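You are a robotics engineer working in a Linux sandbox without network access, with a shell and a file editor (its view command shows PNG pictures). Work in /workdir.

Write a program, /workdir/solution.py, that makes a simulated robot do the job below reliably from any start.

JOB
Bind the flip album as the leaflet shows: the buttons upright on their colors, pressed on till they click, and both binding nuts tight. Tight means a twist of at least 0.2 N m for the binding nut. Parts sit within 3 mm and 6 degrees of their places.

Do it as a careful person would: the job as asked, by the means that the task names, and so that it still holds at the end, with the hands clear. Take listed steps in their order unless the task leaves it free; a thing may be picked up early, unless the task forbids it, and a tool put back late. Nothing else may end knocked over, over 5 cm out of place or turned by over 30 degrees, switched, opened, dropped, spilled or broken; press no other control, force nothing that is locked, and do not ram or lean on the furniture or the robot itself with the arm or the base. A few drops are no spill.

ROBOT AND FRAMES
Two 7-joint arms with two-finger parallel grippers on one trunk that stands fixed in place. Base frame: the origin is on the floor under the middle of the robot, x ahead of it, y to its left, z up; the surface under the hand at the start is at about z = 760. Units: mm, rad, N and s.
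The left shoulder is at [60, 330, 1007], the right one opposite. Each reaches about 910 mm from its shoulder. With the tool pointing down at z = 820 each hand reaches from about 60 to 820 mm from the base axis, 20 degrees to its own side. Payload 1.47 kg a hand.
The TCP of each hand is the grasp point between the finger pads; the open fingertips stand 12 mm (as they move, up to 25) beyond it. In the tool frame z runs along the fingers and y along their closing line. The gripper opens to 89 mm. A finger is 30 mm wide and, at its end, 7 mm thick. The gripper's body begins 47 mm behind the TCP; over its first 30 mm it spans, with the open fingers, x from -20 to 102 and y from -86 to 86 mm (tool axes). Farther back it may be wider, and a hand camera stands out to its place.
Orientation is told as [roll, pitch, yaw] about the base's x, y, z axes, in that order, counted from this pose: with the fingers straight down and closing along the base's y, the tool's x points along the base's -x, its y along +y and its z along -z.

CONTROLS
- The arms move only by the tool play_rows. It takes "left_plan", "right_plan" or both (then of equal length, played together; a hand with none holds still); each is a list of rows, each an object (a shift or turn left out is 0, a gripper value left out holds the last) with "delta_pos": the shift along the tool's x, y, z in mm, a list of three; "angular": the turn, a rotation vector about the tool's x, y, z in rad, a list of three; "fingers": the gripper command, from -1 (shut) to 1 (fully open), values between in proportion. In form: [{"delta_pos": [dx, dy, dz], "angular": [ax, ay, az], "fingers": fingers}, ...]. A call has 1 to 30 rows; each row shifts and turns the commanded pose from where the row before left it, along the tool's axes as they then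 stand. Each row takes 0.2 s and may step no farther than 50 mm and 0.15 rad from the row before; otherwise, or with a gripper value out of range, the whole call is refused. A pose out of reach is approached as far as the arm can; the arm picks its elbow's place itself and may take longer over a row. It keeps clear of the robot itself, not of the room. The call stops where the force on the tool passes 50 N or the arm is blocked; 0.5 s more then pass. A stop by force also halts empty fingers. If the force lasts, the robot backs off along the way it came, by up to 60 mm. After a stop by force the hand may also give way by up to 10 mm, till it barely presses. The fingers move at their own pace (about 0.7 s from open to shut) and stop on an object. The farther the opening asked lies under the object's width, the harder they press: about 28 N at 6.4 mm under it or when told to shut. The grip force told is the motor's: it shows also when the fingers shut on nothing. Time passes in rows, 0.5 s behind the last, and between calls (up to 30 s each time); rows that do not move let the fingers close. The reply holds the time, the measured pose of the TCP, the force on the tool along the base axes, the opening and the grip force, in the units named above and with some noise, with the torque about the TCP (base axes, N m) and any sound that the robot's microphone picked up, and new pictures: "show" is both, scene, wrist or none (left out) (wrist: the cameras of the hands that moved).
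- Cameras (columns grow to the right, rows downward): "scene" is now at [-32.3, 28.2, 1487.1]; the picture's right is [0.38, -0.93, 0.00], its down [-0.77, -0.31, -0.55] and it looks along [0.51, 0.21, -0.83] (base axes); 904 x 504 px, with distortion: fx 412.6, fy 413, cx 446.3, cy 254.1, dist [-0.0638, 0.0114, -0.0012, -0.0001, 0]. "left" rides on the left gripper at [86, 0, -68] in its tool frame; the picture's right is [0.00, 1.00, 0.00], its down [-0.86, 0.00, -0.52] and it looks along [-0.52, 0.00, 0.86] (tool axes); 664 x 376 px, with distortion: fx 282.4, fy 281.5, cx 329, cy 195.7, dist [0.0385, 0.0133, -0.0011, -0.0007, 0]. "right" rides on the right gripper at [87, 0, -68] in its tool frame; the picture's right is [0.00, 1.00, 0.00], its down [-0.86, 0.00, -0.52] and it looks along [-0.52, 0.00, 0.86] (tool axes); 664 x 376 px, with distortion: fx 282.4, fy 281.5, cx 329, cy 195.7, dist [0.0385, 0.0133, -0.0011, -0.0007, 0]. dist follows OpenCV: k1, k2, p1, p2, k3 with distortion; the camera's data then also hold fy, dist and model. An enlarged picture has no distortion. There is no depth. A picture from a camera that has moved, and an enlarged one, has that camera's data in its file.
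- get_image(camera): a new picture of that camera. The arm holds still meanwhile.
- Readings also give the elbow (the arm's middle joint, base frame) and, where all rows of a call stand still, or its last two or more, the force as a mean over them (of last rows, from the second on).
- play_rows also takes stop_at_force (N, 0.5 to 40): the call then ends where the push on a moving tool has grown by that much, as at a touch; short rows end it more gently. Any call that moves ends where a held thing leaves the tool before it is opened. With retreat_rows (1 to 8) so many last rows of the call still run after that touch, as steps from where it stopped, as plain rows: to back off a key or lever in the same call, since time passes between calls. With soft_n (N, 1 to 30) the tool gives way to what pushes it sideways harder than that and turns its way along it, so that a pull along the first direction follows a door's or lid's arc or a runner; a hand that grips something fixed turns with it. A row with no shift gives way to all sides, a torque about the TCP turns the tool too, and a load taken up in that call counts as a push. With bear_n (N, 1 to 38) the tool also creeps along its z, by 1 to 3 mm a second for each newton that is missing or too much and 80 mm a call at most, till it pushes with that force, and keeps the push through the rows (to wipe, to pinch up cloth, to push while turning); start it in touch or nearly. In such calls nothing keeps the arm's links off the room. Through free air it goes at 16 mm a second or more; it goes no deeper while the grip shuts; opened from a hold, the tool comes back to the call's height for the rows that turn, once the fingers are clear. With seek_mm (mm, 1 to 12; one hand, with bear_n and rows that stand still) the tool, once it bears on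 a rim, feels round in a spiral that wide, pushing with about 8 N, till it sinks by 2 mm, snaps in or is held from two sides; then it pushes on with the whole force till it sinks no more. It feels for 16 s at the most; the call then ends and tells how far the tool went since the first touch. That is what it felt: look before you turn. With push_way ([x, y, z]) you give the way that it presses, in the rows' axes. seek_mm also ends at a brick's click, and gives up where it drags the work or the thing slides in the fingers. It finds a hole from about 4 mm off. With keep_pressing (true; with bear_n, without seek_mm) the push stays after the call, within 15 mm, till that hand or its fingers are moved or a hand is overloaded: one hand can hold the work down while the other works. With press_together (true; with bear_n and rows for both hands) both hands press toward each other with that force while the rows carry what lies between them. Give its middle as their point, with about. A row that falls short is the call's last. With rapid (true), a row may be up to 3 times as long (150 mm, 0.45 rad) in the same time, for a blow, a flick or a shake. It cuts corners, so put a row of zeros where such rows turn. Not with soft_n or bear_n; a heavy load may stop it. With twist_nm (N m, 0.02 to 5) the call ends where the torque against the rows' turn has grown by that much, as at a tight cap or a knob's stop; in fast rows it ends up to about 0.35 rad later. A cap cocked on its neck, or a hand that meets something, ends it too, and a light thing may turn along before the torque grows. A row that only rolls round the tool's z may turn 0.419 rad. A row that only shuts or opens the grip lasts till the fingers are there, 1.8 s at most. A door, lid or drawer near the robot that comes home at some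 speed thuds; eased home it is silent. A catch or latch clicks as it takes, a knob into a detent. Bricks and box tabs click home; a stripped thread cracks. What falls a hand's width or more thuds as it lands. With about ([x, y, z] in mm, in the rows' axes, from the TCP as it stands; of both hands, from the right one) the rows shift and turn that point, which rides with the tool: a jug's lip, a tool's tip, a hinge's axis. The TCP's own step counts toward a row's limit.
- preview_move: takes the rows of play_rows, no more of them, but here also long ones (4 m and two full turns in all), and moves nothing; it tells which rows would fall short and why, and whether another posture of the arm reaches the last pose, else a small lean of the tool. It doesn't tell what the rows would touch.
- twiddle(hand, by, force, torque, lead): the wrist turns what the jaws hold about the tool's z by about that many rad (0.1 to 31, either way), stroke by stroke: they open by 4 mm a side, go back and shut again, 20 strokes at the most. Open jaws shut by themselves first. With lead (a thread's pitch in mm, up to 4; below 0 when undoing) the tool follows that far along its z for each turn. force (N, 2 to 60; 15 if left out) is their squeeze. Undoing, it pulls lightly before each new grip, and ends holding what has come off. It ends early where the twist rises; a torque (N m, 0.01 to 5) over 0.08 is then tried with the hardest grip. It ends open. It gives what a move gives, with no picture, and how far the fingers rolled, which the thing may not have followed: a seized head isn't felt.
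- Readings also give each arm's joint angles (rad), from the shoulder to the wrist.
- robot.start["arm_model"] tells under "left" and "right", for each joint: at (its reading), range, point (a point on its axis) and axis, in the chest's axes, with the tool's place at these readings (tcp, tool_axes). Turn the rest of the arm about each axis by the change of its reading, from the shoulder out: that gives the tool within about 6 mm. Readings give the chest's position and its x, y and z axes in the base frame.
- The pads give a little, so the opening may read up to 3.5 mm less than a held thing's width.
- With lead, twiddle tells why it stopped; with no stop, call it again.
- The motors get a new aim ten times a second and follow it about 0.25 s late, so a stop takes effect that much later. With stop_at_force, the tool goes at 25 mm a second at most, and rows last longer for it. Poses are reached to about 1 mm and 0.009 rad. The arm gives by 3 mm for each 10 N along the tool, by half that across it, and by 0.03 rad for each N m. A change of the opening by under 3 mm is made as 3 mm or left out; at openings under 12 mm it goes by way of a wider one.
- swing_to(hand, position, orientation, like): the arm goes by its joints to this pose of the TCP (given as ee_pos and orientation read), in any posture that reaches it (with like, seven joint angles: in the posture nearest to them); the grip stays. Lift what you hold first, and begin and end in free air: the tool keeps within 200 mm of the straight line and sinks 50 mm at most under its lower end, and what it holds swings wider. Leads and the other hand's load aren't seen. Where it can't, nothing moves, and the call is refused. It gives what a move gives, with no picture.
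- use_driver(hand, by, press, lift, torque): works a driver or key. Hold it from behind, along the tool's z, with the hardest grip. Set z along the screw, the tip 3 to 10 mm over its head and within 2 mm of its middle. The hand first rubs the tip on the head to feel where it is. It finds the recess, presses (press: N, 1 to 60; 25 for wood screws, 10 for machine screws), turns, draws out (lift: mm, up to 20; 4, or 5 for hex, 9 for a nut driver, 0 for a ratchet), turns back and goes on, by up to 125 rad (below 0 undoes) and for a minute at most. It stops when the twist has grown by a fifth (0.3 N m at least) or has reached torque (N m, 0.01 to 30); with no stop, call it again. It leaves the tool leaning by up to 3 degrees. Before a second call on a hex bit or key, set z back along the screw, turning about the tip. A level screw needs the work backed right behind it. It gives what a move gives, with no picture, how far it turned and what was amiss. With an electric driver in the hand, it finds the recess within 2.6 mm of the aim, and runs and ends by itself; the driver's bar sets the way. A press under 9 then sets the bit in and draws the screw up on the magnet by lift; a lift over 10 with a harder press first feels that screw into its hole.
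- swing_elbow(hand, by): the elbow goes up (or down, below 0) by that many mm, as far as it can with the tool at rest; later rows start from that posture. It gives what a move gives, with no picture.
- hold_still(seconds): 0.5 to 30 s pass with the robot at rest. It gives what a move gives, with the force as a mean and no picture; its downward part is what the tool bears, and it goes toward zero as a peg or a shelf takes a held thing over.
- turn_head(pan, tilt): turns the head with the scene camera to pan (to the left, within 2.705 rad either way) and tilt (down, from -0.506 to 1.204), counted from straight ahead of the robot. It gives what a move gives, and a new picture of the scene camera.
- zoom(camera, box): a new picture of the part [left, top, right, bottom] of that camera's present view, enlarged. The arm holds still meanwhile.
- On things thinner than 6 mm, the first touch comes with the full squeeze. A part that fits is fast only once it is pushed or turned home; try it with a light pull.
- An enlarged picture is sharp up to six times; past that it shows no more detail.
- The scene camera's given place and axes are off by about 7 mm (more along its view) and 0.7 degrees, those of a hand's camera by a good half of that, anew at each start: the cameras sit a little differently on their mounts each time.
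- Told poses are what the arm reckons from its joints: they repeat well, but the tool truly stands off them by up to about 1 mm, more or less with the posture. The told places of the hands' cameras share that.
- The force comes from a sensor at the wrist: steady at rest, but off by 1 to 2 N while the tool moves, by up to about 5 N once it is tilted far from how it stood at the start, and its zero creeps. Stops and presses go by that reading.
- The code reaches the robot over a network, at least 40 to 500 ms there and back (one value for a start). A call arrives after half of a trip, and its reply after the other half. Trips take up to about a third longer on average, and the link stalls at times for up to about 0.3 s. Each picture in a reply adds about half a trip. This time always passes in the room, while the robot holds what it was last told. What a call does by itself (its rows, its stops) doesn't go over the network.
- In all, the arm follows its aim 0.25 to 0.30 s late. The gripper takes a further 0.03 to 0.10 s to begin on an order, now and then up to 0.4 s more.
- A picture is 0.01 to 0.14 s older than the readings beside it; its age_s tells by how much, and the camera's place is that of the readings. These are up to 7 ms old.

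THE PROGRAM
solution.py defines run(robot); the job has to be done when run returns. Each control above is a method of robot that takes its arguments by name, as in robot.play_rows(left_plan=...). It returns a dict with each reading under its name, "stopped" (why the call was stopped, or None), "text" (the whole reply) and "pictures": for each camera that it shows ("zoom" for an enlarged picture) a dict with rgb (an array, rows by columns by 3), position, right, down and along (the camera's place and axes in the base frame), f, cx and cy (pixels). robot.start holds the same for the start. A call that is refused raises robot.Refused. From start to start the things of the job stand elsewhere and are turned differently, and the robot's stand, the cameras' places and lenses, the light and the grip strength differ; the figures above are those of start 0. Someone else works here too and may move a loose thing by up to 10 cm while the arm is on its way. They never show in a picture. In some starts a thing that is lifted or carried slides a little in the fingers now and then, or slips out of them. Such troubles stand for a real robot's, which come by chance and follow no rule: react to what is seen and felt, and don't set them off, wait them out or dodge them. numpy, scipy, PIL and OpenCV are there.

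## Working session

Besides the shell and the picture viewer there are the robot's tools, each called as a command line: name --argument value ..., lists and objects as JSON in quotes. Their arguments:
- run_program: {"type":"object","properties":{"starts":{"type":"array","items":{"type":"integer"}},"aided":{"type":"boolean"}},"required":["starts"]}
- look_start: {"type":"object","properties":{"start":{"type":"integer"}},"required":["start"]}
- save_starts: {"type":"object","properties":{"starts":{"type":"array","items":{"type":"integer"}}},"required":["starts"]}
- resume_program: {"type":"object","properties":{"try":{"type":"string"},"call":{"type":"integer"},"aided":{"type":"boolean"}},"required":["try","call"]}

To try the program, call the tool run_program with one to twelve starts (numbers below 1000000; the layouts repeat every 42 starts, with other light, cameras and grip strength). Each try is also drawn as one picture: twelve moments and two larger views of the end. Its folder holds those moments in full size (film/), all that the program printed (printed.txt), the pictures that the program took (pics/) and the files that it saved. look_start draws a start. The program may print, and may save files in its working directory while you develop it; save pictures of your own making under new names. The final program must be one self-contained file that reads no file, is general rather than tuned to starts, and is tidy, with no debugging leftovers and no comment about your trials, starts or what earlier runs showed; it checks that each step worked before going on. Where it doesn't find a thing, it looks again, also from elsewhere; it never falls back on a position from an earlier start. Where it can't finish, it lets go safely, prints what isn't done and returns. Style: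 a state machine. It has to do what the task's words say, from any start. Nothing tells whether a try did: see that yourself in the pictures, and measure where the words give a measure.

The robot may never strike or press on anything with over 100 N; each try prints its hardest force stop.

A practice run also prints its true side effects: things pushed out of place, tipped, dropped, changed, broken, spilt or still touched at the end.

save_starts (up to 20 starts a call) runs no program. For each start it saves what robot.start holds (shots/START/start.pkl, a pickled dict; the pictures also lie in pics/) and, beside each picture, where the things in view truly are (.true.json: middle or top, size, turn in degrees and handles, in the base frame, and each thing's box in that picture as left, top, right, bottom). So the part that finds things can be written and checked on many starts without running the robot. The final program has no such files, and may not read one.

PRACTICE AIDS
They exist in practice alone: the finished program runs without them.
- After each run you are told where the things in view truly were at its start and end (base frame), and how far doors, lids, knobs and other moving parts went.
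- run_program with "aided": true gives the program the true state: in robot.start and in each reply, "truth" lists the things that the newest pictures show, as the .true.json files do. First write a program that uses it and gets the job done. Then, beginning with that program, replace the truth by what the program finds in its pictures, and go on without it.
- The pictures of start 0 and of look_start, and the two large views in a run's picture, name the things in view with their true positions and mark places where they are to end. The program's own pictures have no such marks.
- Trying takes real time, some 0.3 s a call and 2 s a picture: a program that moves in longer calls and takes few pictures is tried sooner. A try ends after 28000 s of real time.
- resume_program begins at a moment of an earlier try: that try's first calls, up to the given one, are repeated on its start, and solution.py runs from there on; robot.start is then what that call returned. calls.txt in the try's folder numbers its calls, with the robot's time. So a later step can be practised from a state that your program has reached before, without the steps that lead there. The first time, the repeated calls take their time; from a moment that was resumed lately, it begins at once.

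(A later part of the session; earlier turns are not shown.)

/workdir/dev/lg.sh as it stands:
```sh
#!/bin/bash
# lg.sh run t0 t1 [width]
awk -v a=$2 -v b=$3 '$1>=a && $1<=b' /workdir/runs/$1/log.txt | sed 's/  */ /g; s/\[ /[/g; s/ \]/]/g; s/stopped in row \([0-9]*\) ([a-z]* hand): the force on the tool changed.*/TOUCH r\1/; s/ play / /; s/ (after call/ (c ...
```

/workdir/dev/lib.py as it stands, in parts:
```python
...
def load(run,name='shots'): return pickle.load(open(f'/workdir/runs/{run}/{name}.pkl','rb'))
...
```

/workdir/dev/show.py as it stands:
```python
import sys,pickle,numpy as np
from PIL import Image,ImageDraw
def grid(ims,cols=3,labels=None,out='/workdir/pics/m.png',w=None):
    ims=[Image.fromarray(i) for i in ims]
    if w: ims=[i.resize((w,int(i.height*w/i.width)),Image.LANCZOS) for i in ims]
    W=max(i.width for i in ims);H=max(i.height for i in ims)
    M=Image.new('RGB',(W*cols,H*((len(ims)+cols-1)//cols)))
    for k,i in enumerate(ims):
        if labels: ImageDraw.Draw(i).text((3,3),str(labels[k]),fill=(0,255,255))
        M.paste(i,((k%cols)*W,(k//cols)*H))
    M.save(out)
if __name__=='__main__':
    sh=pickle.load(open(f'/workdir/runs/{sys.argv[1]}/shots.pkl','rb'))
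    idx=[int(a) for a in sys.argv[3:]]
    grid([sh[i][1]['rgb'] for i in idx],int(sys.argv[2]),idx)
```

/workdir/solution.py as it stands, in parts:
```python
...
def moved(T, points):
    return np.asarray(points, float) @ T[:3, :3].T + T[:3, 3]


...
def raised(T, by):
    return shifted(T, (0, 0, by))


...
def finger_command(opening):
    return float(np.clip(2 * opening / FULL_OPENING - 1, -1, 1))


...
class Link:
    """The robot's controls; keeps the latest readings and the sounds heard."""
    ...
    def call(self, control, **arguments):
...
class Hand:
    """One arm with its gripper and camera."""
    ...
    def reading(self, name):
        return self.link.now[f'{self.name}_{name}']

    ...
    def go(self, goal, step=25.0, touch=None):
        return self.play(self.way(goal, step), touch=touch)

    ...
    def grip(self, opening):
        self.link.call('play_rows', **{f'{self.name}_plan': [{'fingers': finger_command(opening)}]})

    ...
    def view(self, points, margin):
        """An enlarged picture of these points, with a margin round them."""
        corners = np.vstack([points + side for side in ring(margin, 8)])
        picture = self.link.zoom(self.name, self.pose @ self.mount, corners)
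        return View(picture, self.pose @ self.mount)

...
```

```bash
cd /workdir && dev/lg.sh 018_start13 28 135 170;  grep -A3 "^32 " runs/018_start5/calls.txt
```

```text
 29.7 c17 l 15 [532.1 -172.4 892.5] [0. 0. 1.54] F [0.2 0.3 0.8] w 69.7 0.1 
 29.7 measure#5 spacer 0.94 shift [5.93 2.24 0.29] turn [-0.34 -0.41 1.78] [536.41 -190.54 781.29] yaw -0.0 lean [-0.3 -0.4] | err [-0.57 -0.56 0.29] true yaw -90.0 tilt 
 29.7 CHOOSE step 0 (c 18)
 29.7 plan spacer left binds gap 12 w 14 G [0. 1.95 21.35] yaw 90.0 lean [-4.6 0.] tool [536.43 -188.48 802.35] yaw 90.0 lean [-4.6 0.] goal [644.24 128.73 786.8] yaw -0.
 29.7 PICK step 0 (c 18)
 31.9 c19 l 4 [536.5 -188.8 833.7] [-0. 0.08 1.57] F [0. 0.6 0.8] w 25.6 0.1 
 33.5 c20 l 5 4.0 [536.6 -188.5 826.] [-0. 0.08 1.57] F [0.1 0. 0.2] w 25.6 0.0 
 35.3 c21 l 6 4.0 [536.9 -189.5 816.7] [-0. 0.08 1.57] F [-0.1 -0.4 0.2] w 25.6 0.0 
 36.9 c22 l 5 4.0 [536.6 -188.2 801.8] [-0. 0.08 1.57] F [-0.1 0.2 0.1] w 25.6 0.1 
 37.9 c23 l 1 [536.7 -189.1 805.] [-0. 0.07 1.57] F [-0.9 1. 2.9] w 14.0 19.4 
 39.1 c24 l 3 [537. -188.7 815.] [0. 0.08 1.57] F [0.2 0. 0.3] w 7.2 0.1 stopped in row 3 (left hand): the held thing left the tool; the commanded pose is now the measure
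 39.1 !! SETBACK the spacer slipped out of the fingers
 39.1 RECOVER step 0 (c 24)
 40.0 c25 l 1 [536.7 -188.8 814.6] [0.01 0.08 1.57] F [0.2 -0.1 0.2] w 7.2 0.0 
 40.0 CHOOSE step 0 (c 25)
 40.0 plan spacer right RELAY gap 12 w 14 G [0. 0. 19.92] yaw 90.0 lean [0. 0.] tool [662.47 -192.49 800.92] yaw 88.4 lean [0. 0.] goal [624.2 -6.27 772.] yaw 180.0 lean 
 40.0 LOOK step 0 (c 25)
 47.5 c26 l 30 [349.4 471.4 1045.9] [0.01 -0. 2.91] F [-0.1 0.2 0.2] w 7.2 0.1 
 48.9 c27 l 3 [330. 539.9 1061.] [0. 0. 3.04] F [-0.1 -0.1 0.3] w 7.2 0.0 
 54.1 c28 r 22 [592.6 -119.6 896.1] [0. 0. -1.37] F [-0.2 0.3 0.1] w 88.7 0.1 
 54.9 c29 r 1 [592.4 -119.9 896.2] [0. 0. -1.37] F [-0.1 -0.1 0.1] w 88.7 0.0 
 56.2 c31 r 1 [592.4 -119.9 896.2] [0. 0. -1.37] F [0.1 0. 0.3] w 50.0 0.2 
 57.6 c33 r 1 [592.4 -119.9 896.2] [0. 0. -1.37] F [0. 0.2 0.] w 20.0 0.1 
 64.1 c35 r 26 [661.6 -171.9 890.9] [0. -0. 1.54] F [-0.4 0. 0.4] w 69.7 0.0 
 64.1 measure#6 spacer 0.89 shift [7.07 2.37 -0.2] turn [-0.19 -0.26 1.37] [669.54 -190.12 780.8] yaw -0.2 lean [-0.2 -0.3] | err [0.55 -0.13 -0.2] true yaw -90.0 tilt 0
 64.1 CHOOSE step 0 (c 36)
 64.1 plan spacer right RELAY gap 12 w 14 G [0. 0. 21.42] yaw 90.0 lean [0. 0.] tool [669.53 -190.19 802.42] yaw 89.8 lean [0. 0.] goal [624.2 -6.27 772.] yaw 180.0 lean 
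 64.1 PICK step 0 (c 36)
 66.9 c37 r 4 [668.7 -189.9 831.9] [0. -0. 1.57] F [-0.3 0. 0.2] w 25.9 0.1 
 68.5 c38 r 5 4.0 [669. -189.3 826.5] [0. -0. 1.57] F [-0.3 0.2 0.1] w 25.9 0.1 
 70.1 c39 r 5 4.0 [669.4 -190.4 816.3] [0. -0. 1.57] F [0.3 0.1 0.1] w 25.9 0.0 
 71.9 c40 r 6 4.0 [669.3 -190.4 802.7] [0. -0. 1.57] F [0. 0.3 0.5] w 25.9 0.1 
 72.9 c41 r 1 [669.2 -190.4 802.7] [0. -0. 1.57] F [-0.2 0. 0.6] w 14.0 19.7 
 74.3 c42 r 3 [668.9 -189.8 814.9] [0. -0. 1.57] F [0.1 0.3 0.1] w 14.0 19.8 
 74.3 CARRY step 0 (c 42)
 79.7 c43 r 24 [624.4 -5.7 819.8] [-0. -0. -1.57] F [0. -0.3 0.1] w 14.0 19.4 
 79.7 SET_DOWN step 0 (c 43)
 81.5 c44 r 6 4.0 [623.9 -6.1 798.4] [-0. -0. -1.56] F [-0.3 0.1 0.4] w 14.0 19.7 
 83.9 c45 r 6 4.0 [624.6 -5.7 793.8] [-0. 0. -1.57] F [-0.6 0. 1.] w 14.0 19.8 TOUCH r6
 84.9 c46 r 1 [623.3 -6.3 793.9] [0. 0. -1.57] F [-0.1 0.2 0.] w 18.0 0.0 
 86.2 c47 r 3 [623.8 -6. 816.8] [0. 0. -1.57] F [-0.2 0. 0.] w 18.0 0.0 
 86.2 CHOOSE step 0 (c 47)
 86.2 plan spacer left binds gap 6 w 14 G [0. 0. 19.92] yaw 90.0 lean [0. 0.] tool [624.56 -5.86 791.92] yaw -90.0 lean [0. 0.] goal [644.24 128.73 786.8] yaw 180.0 lean 
 86.2 LOOK step 0 (c 47)
 92.5 c48 r 28 [329.8 -541. 1059.7] [-0. 0. -2.75] F [0.2 0.2 0.] w 18.0 0.1 
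 99.4 c49 l 28 [624.4 -26.3 884.4] [0. -0. -1.57] F [-0.2 -0.3 -0.2] w 70.4 0.1 
 99.4 measure#7 spacer 0.92 shift [-0.95 -0.26 0.24] turn [-0.73 -0.01 -0.01] [623.6 -6.12 772.24] yaw 180.0 lean [0.7 0.] | err [-0.4 -0.09 0.24] true yaw 90.0 tilt 0
 99.4 CHOOSE step 0 (c 50)
 99.4 plan spacer left binds gap 6 w 14 G [0. 0. 19.92] yaw 90.0 lean [0. 0.] tool [623.6 -6.22 791.91] yaw -90.0 lean [0. 0.] goal [644.24 128.73 786.8] yaw 180.0 lean [
 99.4 PICK step 0 (c 50)
 101.5 c51 l 4 [624.6 -6.9 824.2] [0. -0.01 -1.57] F [0.4 -0.2 0.3] w 19.6 0.1 
 103.4 c52 l 6 4.0 [622.4 -6.3 815.] [0. 0.01 -1.57] F [0.3 -0.2 0.6] w 19.6 0.0 
 105.2 c53 l 6 4.0 [623.6 -6.2 805.6] [0. 0. -1.57] F [0.3 -0.3 0.5] w 19.6 0.1 
 107.0 c54 l 6 4.0 [623.3 -6.3 791.9] [0. 0.01 -1.57] F [0.3 -0.2 0.4] w 19.6 0.1 
 108.0 c55 l 1 [623.3 -6.3 791.9] [0. 0.01 -1.58] F [0.2 -0.2 0.2] w 14.0 20.1 
 109.2 c56 l 3 [623.2 -6.2 803.5] [0. 0. -1.58] F [-0.1 -0.2 0.4] w 14.0 19.6 
 109.2 CARRY step 0 (c 56)
 111.7 c57 l 8 [603. 128.5 869.7] [-0.01 0. -1.57] F [0.2 0.1 0.2] w 14.0 19.9 
 111.7 ALIGN step 0 (c 57)
 111.7 measure#8 spacer 0.83 shift [-0.11 -0.75 -0.94] turn [0.26 -0.41 -0.44] [602.79 127.82 848.84] yaw 180.0 lean [-0.3 0.7] | err [-0.25 -1.2 -1.16] true yaw 90.0 til
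 111.7 album#9 [0.7, 0.44, 0.7] shift [0. 1.4 1.06] [624.25 130.13 781.86] yaw 0.2 lean [0. 0.]
 111.7 INSERT step 0 (c 59)
 113.5 c60 l 4 [644.2 131. 869.2] [0. 0. -1.57] F [0.2 -0.1 0.6] w 14.0 20.4 
 114.5 c61 l 2 4.0 [644.3 130. 868.1] [0.01 0.01 -1.57] F [0.2 -0.5 0.2] w 14.0 20.3 
 115.9 c62 l 4 4.0 [644.4 130.9 863.6] [0. 0.01 -1.57] F [0.1 -0.1 0.5] w 14.0 20.5 
 117.5 c63 l 5 4.0 [644.6 130.9 860.] [0.01 0.01 -1.57] F [-0.4 0.2 2.4] w 14.0 20.4 
 118.7 c64 l 10 4.0 [644.6 130.8 859.9] [0.01 0.01 -1.57] F [-0.2 0.4 1.3] w 14.0 20.3 TOUCH r3
 119.5 c65 l 1 6.0 [644.8 130.8 859.8] [0.01 0.01 -1.57] F [-0.4 0.3 2.7] w 14.0 20.1 
 120.7 c66 l 10 6.0 [645. 130.7 859.9] [0.01 0.01 -1.57] F [-0.6 0. 1.2] w 14.0 20.0 TOUCH r3
 121.5 c67 l 1 8.0 [644.5 130.7 859.8] [0.01 0.01 -1.57] F [-0.3 -0.2 3.2] w 14.0 19.6 
 122.7 c68 l 10 8.0 [645.3 130.6 859.8] [0.01 0.01 -1.57] F [-0.4 -0.1 1.4] w 14.0 20.2 TOUCH r3
 124.0 c69 l 10 10.0 [645.7 130.5 859.8] [0.02 0.01 -1.57] F [-0.3 -0.7 1.7] w 14.0 19.9 TOUCH r4
 124.0 !! SETBACK the spacer did not go on
 124.0 RECOVER step 0 (c 69)
 125.3 c70 l 3 [644.1 130.8 881.4] [0.01 0.01 -1.57] F [0. -0.2 0.1] w 14.0 20.3 
 125.3 CARRY step 0 (c 70)
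 126.5 c71 l 3 [601. 128.3 870.1] [-0. 0. -1.57] F [-0.3 -0.2 0.7] w 14.0 19.9 
 126.5 ALIGN step 0 (c 71)
 126.5 measure#10 spacer 0.82 shift [0.03 0.08 0.11] turn [-0.06 -0.27 0.01] [600.86 127.68 849.36] yaw -180.0 lean [-0.3 0.8] | err [-1.19 -1.34 -0.64] true yaw 90.0 til
 126.5 album#11 [0.65, 0.35, 0.68] shift [-0.13 -0.85 -0.71] [624.12 129.28 781.14] yaw -0.1 lean [0. 0.]
 126.5 INSERT step 0 (c 73)
 128.4 c74 l 4 [644. 129.7 870.6] [0.01 0.01 -1.57] F [0.1 -0.1 0.2] w 14.0 20.4 
 129.6 c75 l 3 4.0 [643.6 129.8 866.6] [0.01 0.01 -1.57] F [0.2 -0.2 0.8] w 14.0 19.7 
 130.8 c76 l 3 4.0 [643.9 130. 863.7] [0.01 0.01 -1.57] F [-0.3 -0.4 0.7] w 14.0 20.1 
 132.4 c77 l 5 4.0 [644.1 130. 857.7] [0.01 0.01 -1.57] F [0.3 -0.3 0.3] w 14.0 20.3 
32 62.4 s play_rows
33 64.0 s play_rows
34 65.5 s play_rows
35 67.2 s play_rows
```

```bash
cd /workdir && cat src/[0-9]*.py > solution.py && cat >> solution.py <<'E'
import pickle
def run(robot):
    np.set_printoptions(precision=2, suppress=True, linewidth=220)
    L=Link(robot); h=Hand(L,'left'); f=open('log.txt','w'); ims=[]
    def say(a): print(a,L.now['t'],h.reading('ee_pos'),h.reading('ft_force'),h.opening,h.reading('grasp_force'),[l for l in L.now['text'].split('\n') if not l.startswith(('left_','right_','chest','head','t:','left joints'))],file=f)
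    def pic(): ims.append(h.view(moved(h.pose,[[0,0,22]]),30).rgb)
    start=h.pose; pic()
    h.grip(7); say('grip'); pic()
    h.grip(26); say('open'); h.aim=h.pose; h.go(start); say('down')
    h.grip(18); say('18'); h.grip(12); say('12'); pic(); h.grip(7); say('7'); pic()
    h.grip(26); say('open'); h.aim=h.pose; h.go(start); say('down')
    L.call('play_rows',left_plan=[{'fingers':finger_command(7),'delta_pos':[0,0,0.01]}]+[{'delta_pos':[0,0,0.01]}]*5); say('rows'); pic()
    h.grip(26); say('open'); h.aim=h.pose; h.go(raised(start,-1.5)); say('down')
    h.grip(7); say('grip'); pic()
    pickle.dump(ims,open('ims.pkl','wb')); f.close()
E
```

```text
(no output)
```

resume_program --try "018_start13" --call 22 --aided true

```text
start 13: the program crashed; ended at 37 s after 0 calls; force stops 0; side effects: none; picture: runs/019_start13/film.png
truly, at the start (base frame, mm): spacer strip middle [537.0, -190.0, 778.0], turned -90.0 degrees; green album page middle [573.0, 295.0, 779.0], turned -90.0 degrees; spacer strip middle [581.0, -190.0, 778.0], turned -90.0 degrees; cream album page middle [677.0, 450.0, 779.0], turned -90.0 degrees; spacer strip middle [625.0, -190.0, 778.0], turned -90.0 degrees; purple album page middle [573.0, -35.0, 779.0], turned -90.0 degrees; spacer strip middle [669.0, -190.0, 778.0], turned -90.0 degrees; orange album page middle [573.0, 450.0, 779.0], turned -90.0 degrees; spacer strip middle [713.0, -190.0, 778.0], turned -90.0 degrees; album front cover middle [677.0, 295.0, 778.0], turned -90.0 degrees; washer middle [545.0, 160.0, 776.0], turned -90.0 degrees; washer middle [545.0, 100.0, 776.0], turned -90.0 degrees; pumpkin button middle [502.0, 200.0, 768.0], turned 111.0 degrees; ghost button middle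 [665.0, -46.0, 771.0], turned -105.0 degrees; cat button middle [557.0, 61.0, 771.0], turned -39.0 degrees; bat button middle [504.0, -186.0, 769.0], turned 167.0 degrees
truly, at the end (base frame, mm): spacer strip middle [537.0, -190.0, 778.0], turned -90.0 degrees; green album page middle [573.0, 295.0, 779.0], turned -90.0 degrees; spacer strip middle [581.0, -190.0, 778.0], turned -90.0 degrees; cream album page middle [677.0, 450.0, 779.0], turned -90.0 degrees; spacer strip middle [625.0, -190.0, 778.0], turned -90.0 degrees; purple album page middle [573.0, -35.0, 779.0], turned -90.0 degrees; spacer strip middle [669.0, -190.0, 778.0], turned -90.0 degrees; orange album page middle [573.0, 450.0, 779.0], turned -90.0 degrees; spacer strip middle [713.0, -190.0, 778.0], turned -90.0 degrees; album front cover middle [677.0, 295.0, 778.0], turned -90.0 degrees; washer middle [545.0, 160.0, 776.0], turned -90.0 degrees; washer middle [545.0, 100.0, 776.0], turned -90.0 degrees; pumpkin button middle [502.0, 200.0, 768.0], turned 111.0 degrees; cat button middle [557.0, 61.0, 771.0], turned -39.0 degrees; bat button middle [504.0, -186.0, 769.0], turned 167.0 degrees; binding nut middle [722.0, 154.0, 775.0], turned 38.0 degrees
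Traceback (most recent call last):
  File "solution.py", line 1535, in run
    start=h.pose; pic()
                  ~~~^^
  File "solution.py", line 1534, in pic
    def pic(): ims.append(h.view(moved(h.pose,[[0,0,22]]),30).rgb)
                          ~~~~~~^^^^^^^^^^^^^^^^^^^^^^^^^^^^^
  File "solution.py", line 1045, in view
    picture = self.link.zoom(self.name, self.pose @ self.mount, corners)
  File "solution.py", line 892, in zoom
    lens = self.lenses[camera]
           ~~~~~~~~~~~^^^^^^^^
KeyError: 'left'
```

```bash
cd /workdir && d=$(ls -d runs/019*); cut -c1-330 $d/log.txt; cd dev; python -c "
from lib import *
grid([(255*(i/255.)**0.6).astype(np.uint8) for i in pickle.load(open('/workdir/$d/ims.pkl','rb'))],2)"
```

```text
Traceback (most recent call last):
  File "<string>", line 3, in <module>
    grid([(255*(i/255.)**0.6).astype(np.uint8) for i in pickle.load(open('/workdir/runs/019_start13/ims.pkl','rb'))],2)
                                                                    ~~~~^^^^^^^^^^^^^^^^^^^^^^^^^^^^^^^^^^^^^^^^^^
FileNotFoundError: [Errno 2] No such file or directory: '/workdir/runs/019_start13/ims.pkl'
```

View /workdir/pics/m.png

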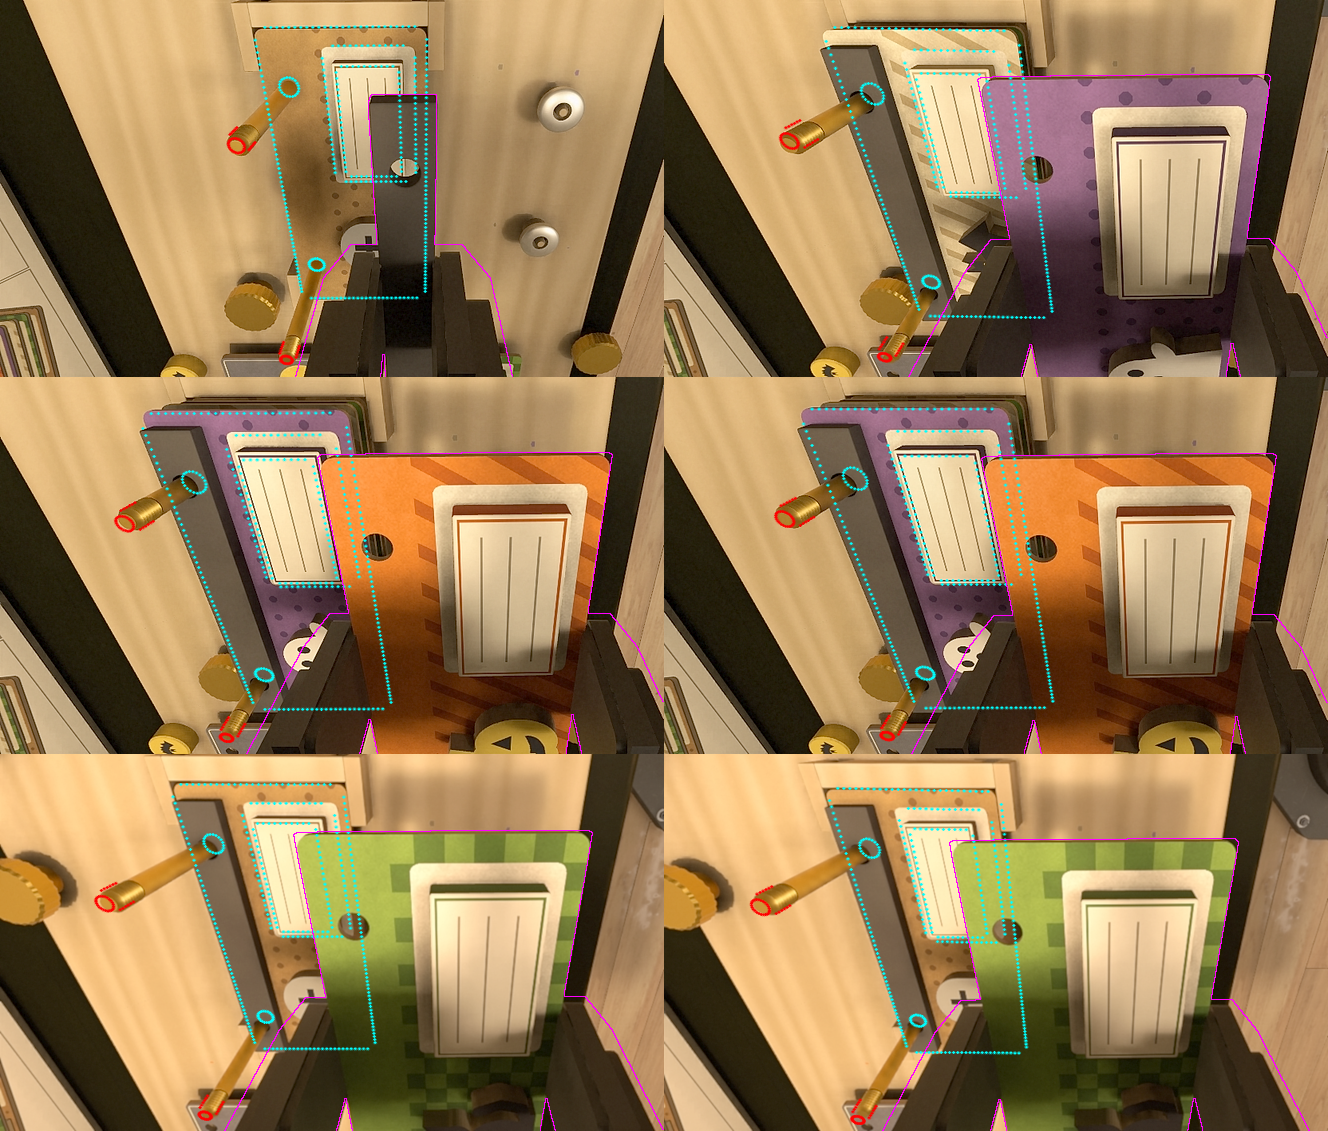

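```bash
cd /workdir; ls; ls src dev; wc -l src/*; cat build.sh; cat src/00_head.py src/10_geometry.py src/15_outline.py
```

```text
build.sh
dev
pics
runs
shots
solution.py
src
start0
dev:
base.py
c1.py
c2.py
c3.py
c4.py
c5.py
c6.py
calib_joint.pkl
calib_page.pkl
e0.npy
e_cam.npy
e_ee.npy
ed.py
fit0.py
g1.py
lg.sh
lib.py
mont.py
ortho.py
p1.py
phys.py
phys0.py
phys2.py
phys3.py
phys4.py
phys5.py
phys6.py
s1.py
s2.py
s3.py
s4.py
show.py
sum.py
sv.py
t1.py
t2.py
t3.py
t4.py
t5.py
t6.py
tt.py
u1.py
u2.py
u3.py
u4.py
u5.py
u6.py
u7.py
u8.py
u9.py
v1.py
v2.py
v3.py
v4.py
v5.py
v6.py
v7.py
wrap.py

src:
00_head.py
10_geometry.py
15_outline.py
20_view.py
30_parts.py
35_bench.py
40_survey.py
50_hand.py
60_plan.py
70_job.py
   59 src/00_head.py
   62 src/10_geometry.py
   83 src/15_outline.py
  178 src/20_view.py
  180 src/30_parts.py
   90 src/35_bench.py
  172 src/40_survey.py
  248 src/50_hand.py
  100 src/60_plan.py
  356 src/70_job.py
 1528 total
#!/bin/bash
cd /workdir
cat src/[0-9]*.py > solution.py
[ "$1" = final ] || cat dev/wrap.py >> solution.py
python -c "import ast;ast.parse(open('solution.py').read())"
"""Binds the flip album as its leaflet shows.

The head camera finds the board and the parts on and round it. Each part is then measured with a hand
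camera, picked up, measured again in the fingers, and put in its place under force control; a look at
the album confirms each step. A part that lies badly or out of the placing hand's reach is first set
down on a free spot of the board. Units: mm, rad, N and N m; poses are 4 x 4 matrices in the base frame.
"""
from collections import Counter, namedtuple
from functools import lru_cache
from itertools import islice, product

import cv2
import numpy as np
from scipy.spatial.transform import Rotation

# The workplace
TABLE_Z = 760.0
BOARD_HALF = (114.4, 405.0)
BOARD_DEPTH = 6.0
BOARD_Z = TABLE_Z + BOARD_DEPTH
RISER_Z = BOARD_Z + 9           # pages, spacers and washers are laid out on risers
CLUTTER_X = BOARD_HALF[0] + 30  # flat things lie this far behind the board's middle,
WALL_X = BOARD_HALF[0] + 40     # and from here on things stand that lean away from it
WALL_SLOPE = 0.3

# The album, whose frame lies in the middle of the back cover's top face, with x toward the posts
ALBUM_Z = BOARD_Z + 14.8
POST_X, POST_Y, POST_HEIGHT = 20.0, 40.0, 53.1
PEG_X, PEG_HEIGHT = -13.0, 4.4
THREAD_PITCH, NUT_TEETH = 1.0, 24
NUT_ENTRY = 3.0                 # how far a nut slides over its post before the thread begins
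NUT_TORQUE, MOST_NUT_TURN = 0.35, 70.0

# The robot
SHOULDER = np.array([60.0, 330.0, 1007.0])
WRIST_LENGTH, SHOULDER_OFFSET, ARM_LENGTH = 247.0, 76.0, 630.0
MAX_ROLL = 2.7                  # of the last joint, either way
GIVE = 0.3                      # of the arm along the tool, in mm for each N
FULL_OPENING, LOOKING_OPENING = 89.0, 70.0
CAMERA_PLACE, CAMERA_TILT = (86.5, 0, -67.5), 0.544
DOWN = np.diag([-1.0, 1.0, -1.0, 1.0])
PARK = np.array([330.0, 540.0, 1060.0])

# Handling
SQUEEZE, RELEASE = 7.0, 4.0     # the opening asked under a part's width to hold it, and over it to let go
CLEARANCE = 10.0                # over everything on the way
LOWEST_TRAVEL = BOARD_Z + 26
MOST_TOOL_TILT, MOST_DROP = 0.7, 3.0
TOUCH, PRESS = 4.0, 26.0
MAX_SETBACKS = 12               # in one step of the leaflet

# Pictures
FAINTEST_EDGE, FAIR_EDGE, CLEAR_EDGE = 0.8, 3.0, 5.0


class Setback(Exception):
    """Something went otherwise than planned."""


# ---------------------------------------------------------------- poses (4 x 4, mm and rad)

def pose(place=(0, 0, 0), turn=(0, 0, 0)):
    """The pose with that origin, turned by that rotation vector."""
    T = np.eye(4)
    T[:3, :3] = cv2.Rodrigues(np.array(turn, float))[0]
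    T[:3, 3] = place
    return T


def level(x, y, z, yaw=0.0):
    return pose((x, y, z), (0, 0, yaw))


def shifted(T, by):
    return pose(by) @ T


def moved(T, points):
    return np.asarray(points, float) @ T[:3, :3].T + T[:3, 3]


def turn_of(T):
    return Rotation.from_matrix(T[:3, :3]).as_rotvec()


def yaw_of(T):
    """The turn about the vertical that is left once the lean of a z-up pose is taken out."""
    return np.arctan2(T[1, 0] - T[0, 1], T[0, 0] + T[1, 1])


def lean_of(T):
    """The level rotation vector that tips the vertical onto the pose's z."""
    return turn_of(T @ pose(turn=(0, 0, -yaw_of(T))))


def tilt_of(T):
    return np.arccos(np.clip(T[2, 2], -1, 1))


def wrapped(angle):
    return (angle + np.pi) % (2 * np.pi) - np.pi


def apart(A, B):
    """The level distance between two poses."""
    return np.hypot(*(A[:2, 3] - B[:2, 3]))


def levelled(T, z=None):
    return level(T[0, 3], T[1, 3], T[2, 3] if z is None else z, yaw_of(T))


def raised(T, by):
    return shifted(T, (0, 0, by))


def ring(radius, count):
    """Level vectors of that length, evenly all round."""
    return [radius * np.array([np.cos(a), np.sin(a), 0]) for a in np.arange(count) * 2 * np.pi / count]


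# ---------------------------------------------------------------- outlines (points, tangents) and solids

def joined(*outlines):
    return tuple(np.vstack(group) for group in zip(*outlines))


def line(a, b, pitch=2.0):
    a, b = np.array(a, float), np.array(b, float)
    length = np.linalg.norm(b - a)
    n = max(1, round(length / pitch))
    return a + (np.arange(n)[:, None] + 0.5) / n * (b - a), np.tile((b - a) / length, (n, 1))


def polygon(corners, pitch=0.55):
    points = np.array([(*map(float, corner.split(',')), 0) for corner in corners.split()])
    return joined(*(line(a, b, pitch) for a, b in zip(points, np.roll(points, 1, 0))))


def arc(x, y, z, radius, middle=0.0, half=np.pi, pitch=1.0):
    n = max(6, round(2 * half * radius / pitch))
    a = middle + half * (2 * (np.arange(n) + 0.5) / n - 1)
    return (np.c_[x + radius * np.cos(a), y + radius * np.sin(a), np.full(n, z)],
            np.c_[-np.sin(a), np.cos(a), np.zeros(n)])


def box(x, y, z, half_x, half_y, corner=3.0, pitch=2.0, eye=None, depth=0.0):
    """A level rectangle; with eye and depth, the silhouette of the block under it."""
    sides = []
    for s in (-1, 1):
        zx, zy = (z - depth * (eye is not None and s * (eye[k] - (x, y)[k]) > (half_x, half_y)[k]) for k in (0, 1))
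        sides += [line((x + s * half_x, y - half_y + corner, zx), (x + s * half_x, y + half_y - corner, zx), pitch),
                  line((x - half_x + corner, y + s * half_y, zy), (x + half_x - corner, y + s * half_y, zy), pitch)]
    return joined(*sides)


def facing(eye, x, y, radius):
    """The middle and the half width (angles) of the side of an upright cylinder that shows from eye."""
    away = np.hypot(eye[0] - x, eye[1] - y)
    return np.arctan2(eye[1] - y, eye[0] - x), np.arccos(min(0.99, radius / max(away, 1e-6)))


def flanks(eye, x, y, top, bottom, radius):
    """The two lines that bound an upright cylinder as seen from eye."""
    toward, half = facing(eye, x, y, radius)
    spots = [(x + radius * np.cos(toward + s * half), y + radius * np.sin(toward + s * half)) for s in (-1, 1)]
    return joined(*(line((*spot, top), (*spot, bottom), 1.0) for spot in spots))


def drum(eye, radius, top, bottom):
    """The silhouette of a cylinder about the z axis."""
    toward, half = facing(eye, 0, 0, radius)
    rims = [arc(0, 0, z, radius, toward + np.pi, np.pi - half) if shown else arc(0, 0, z, radius, toward, half)
            for z, shown in ((top, eye[2] > top), (bottom, eye[2] < bottom))]
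    return joined(*rims, flanks(eye, 0, 0, top, bottom, radius))


def knurl(z, radius, middle=0.0, half=np.pi):
    """A toothed rim about the z axis."""
    a = np.arange(2 * NUT_TEETH + 1) * np.pi / NUT_TEETH
    corners = radius * (1 - 0.045 * (np.arange(len(a)) % 2))[:, None] * np.c_[np.cos(a), np.sin(a), 0 * a] + (0, 0, z)
    sides, shown = np.diff(corners, axis=0), np.abs(wrapped(a[1:] - middle)) <= half
    return (corners[:-1] + sides / 2)[shown], (sides / np.linalg.norm(sides, axis=1, keepdims=True))[shown]


def span(low, high, pitch):
    return np.linspace(low, high, int(np.ceil(abs(high - low) / pitch)) + 1)


def lattice(xs, ys, zs):
    return np.stack(np.meshgrid(xs, ys, zs), -1).reshape(-1, 3)


def block(x, y, half_x, half_y, top, bottom=None):
    """Points that fill a block."""
    return lattice(span(x - half_x, x + half_x, 0.9), span(y - half_y, y + half_y, 0.9),
                   span(top, top if bottom is None else bottom, 3.0))


def cylinder(x, y, radius, top, bottom=None):
    points = block(x, y, radius, radius, top, bottom)
    return points[np.hypot(points[:, 0] - x, points[:, 1] - y) <= radius + 0.2]
```

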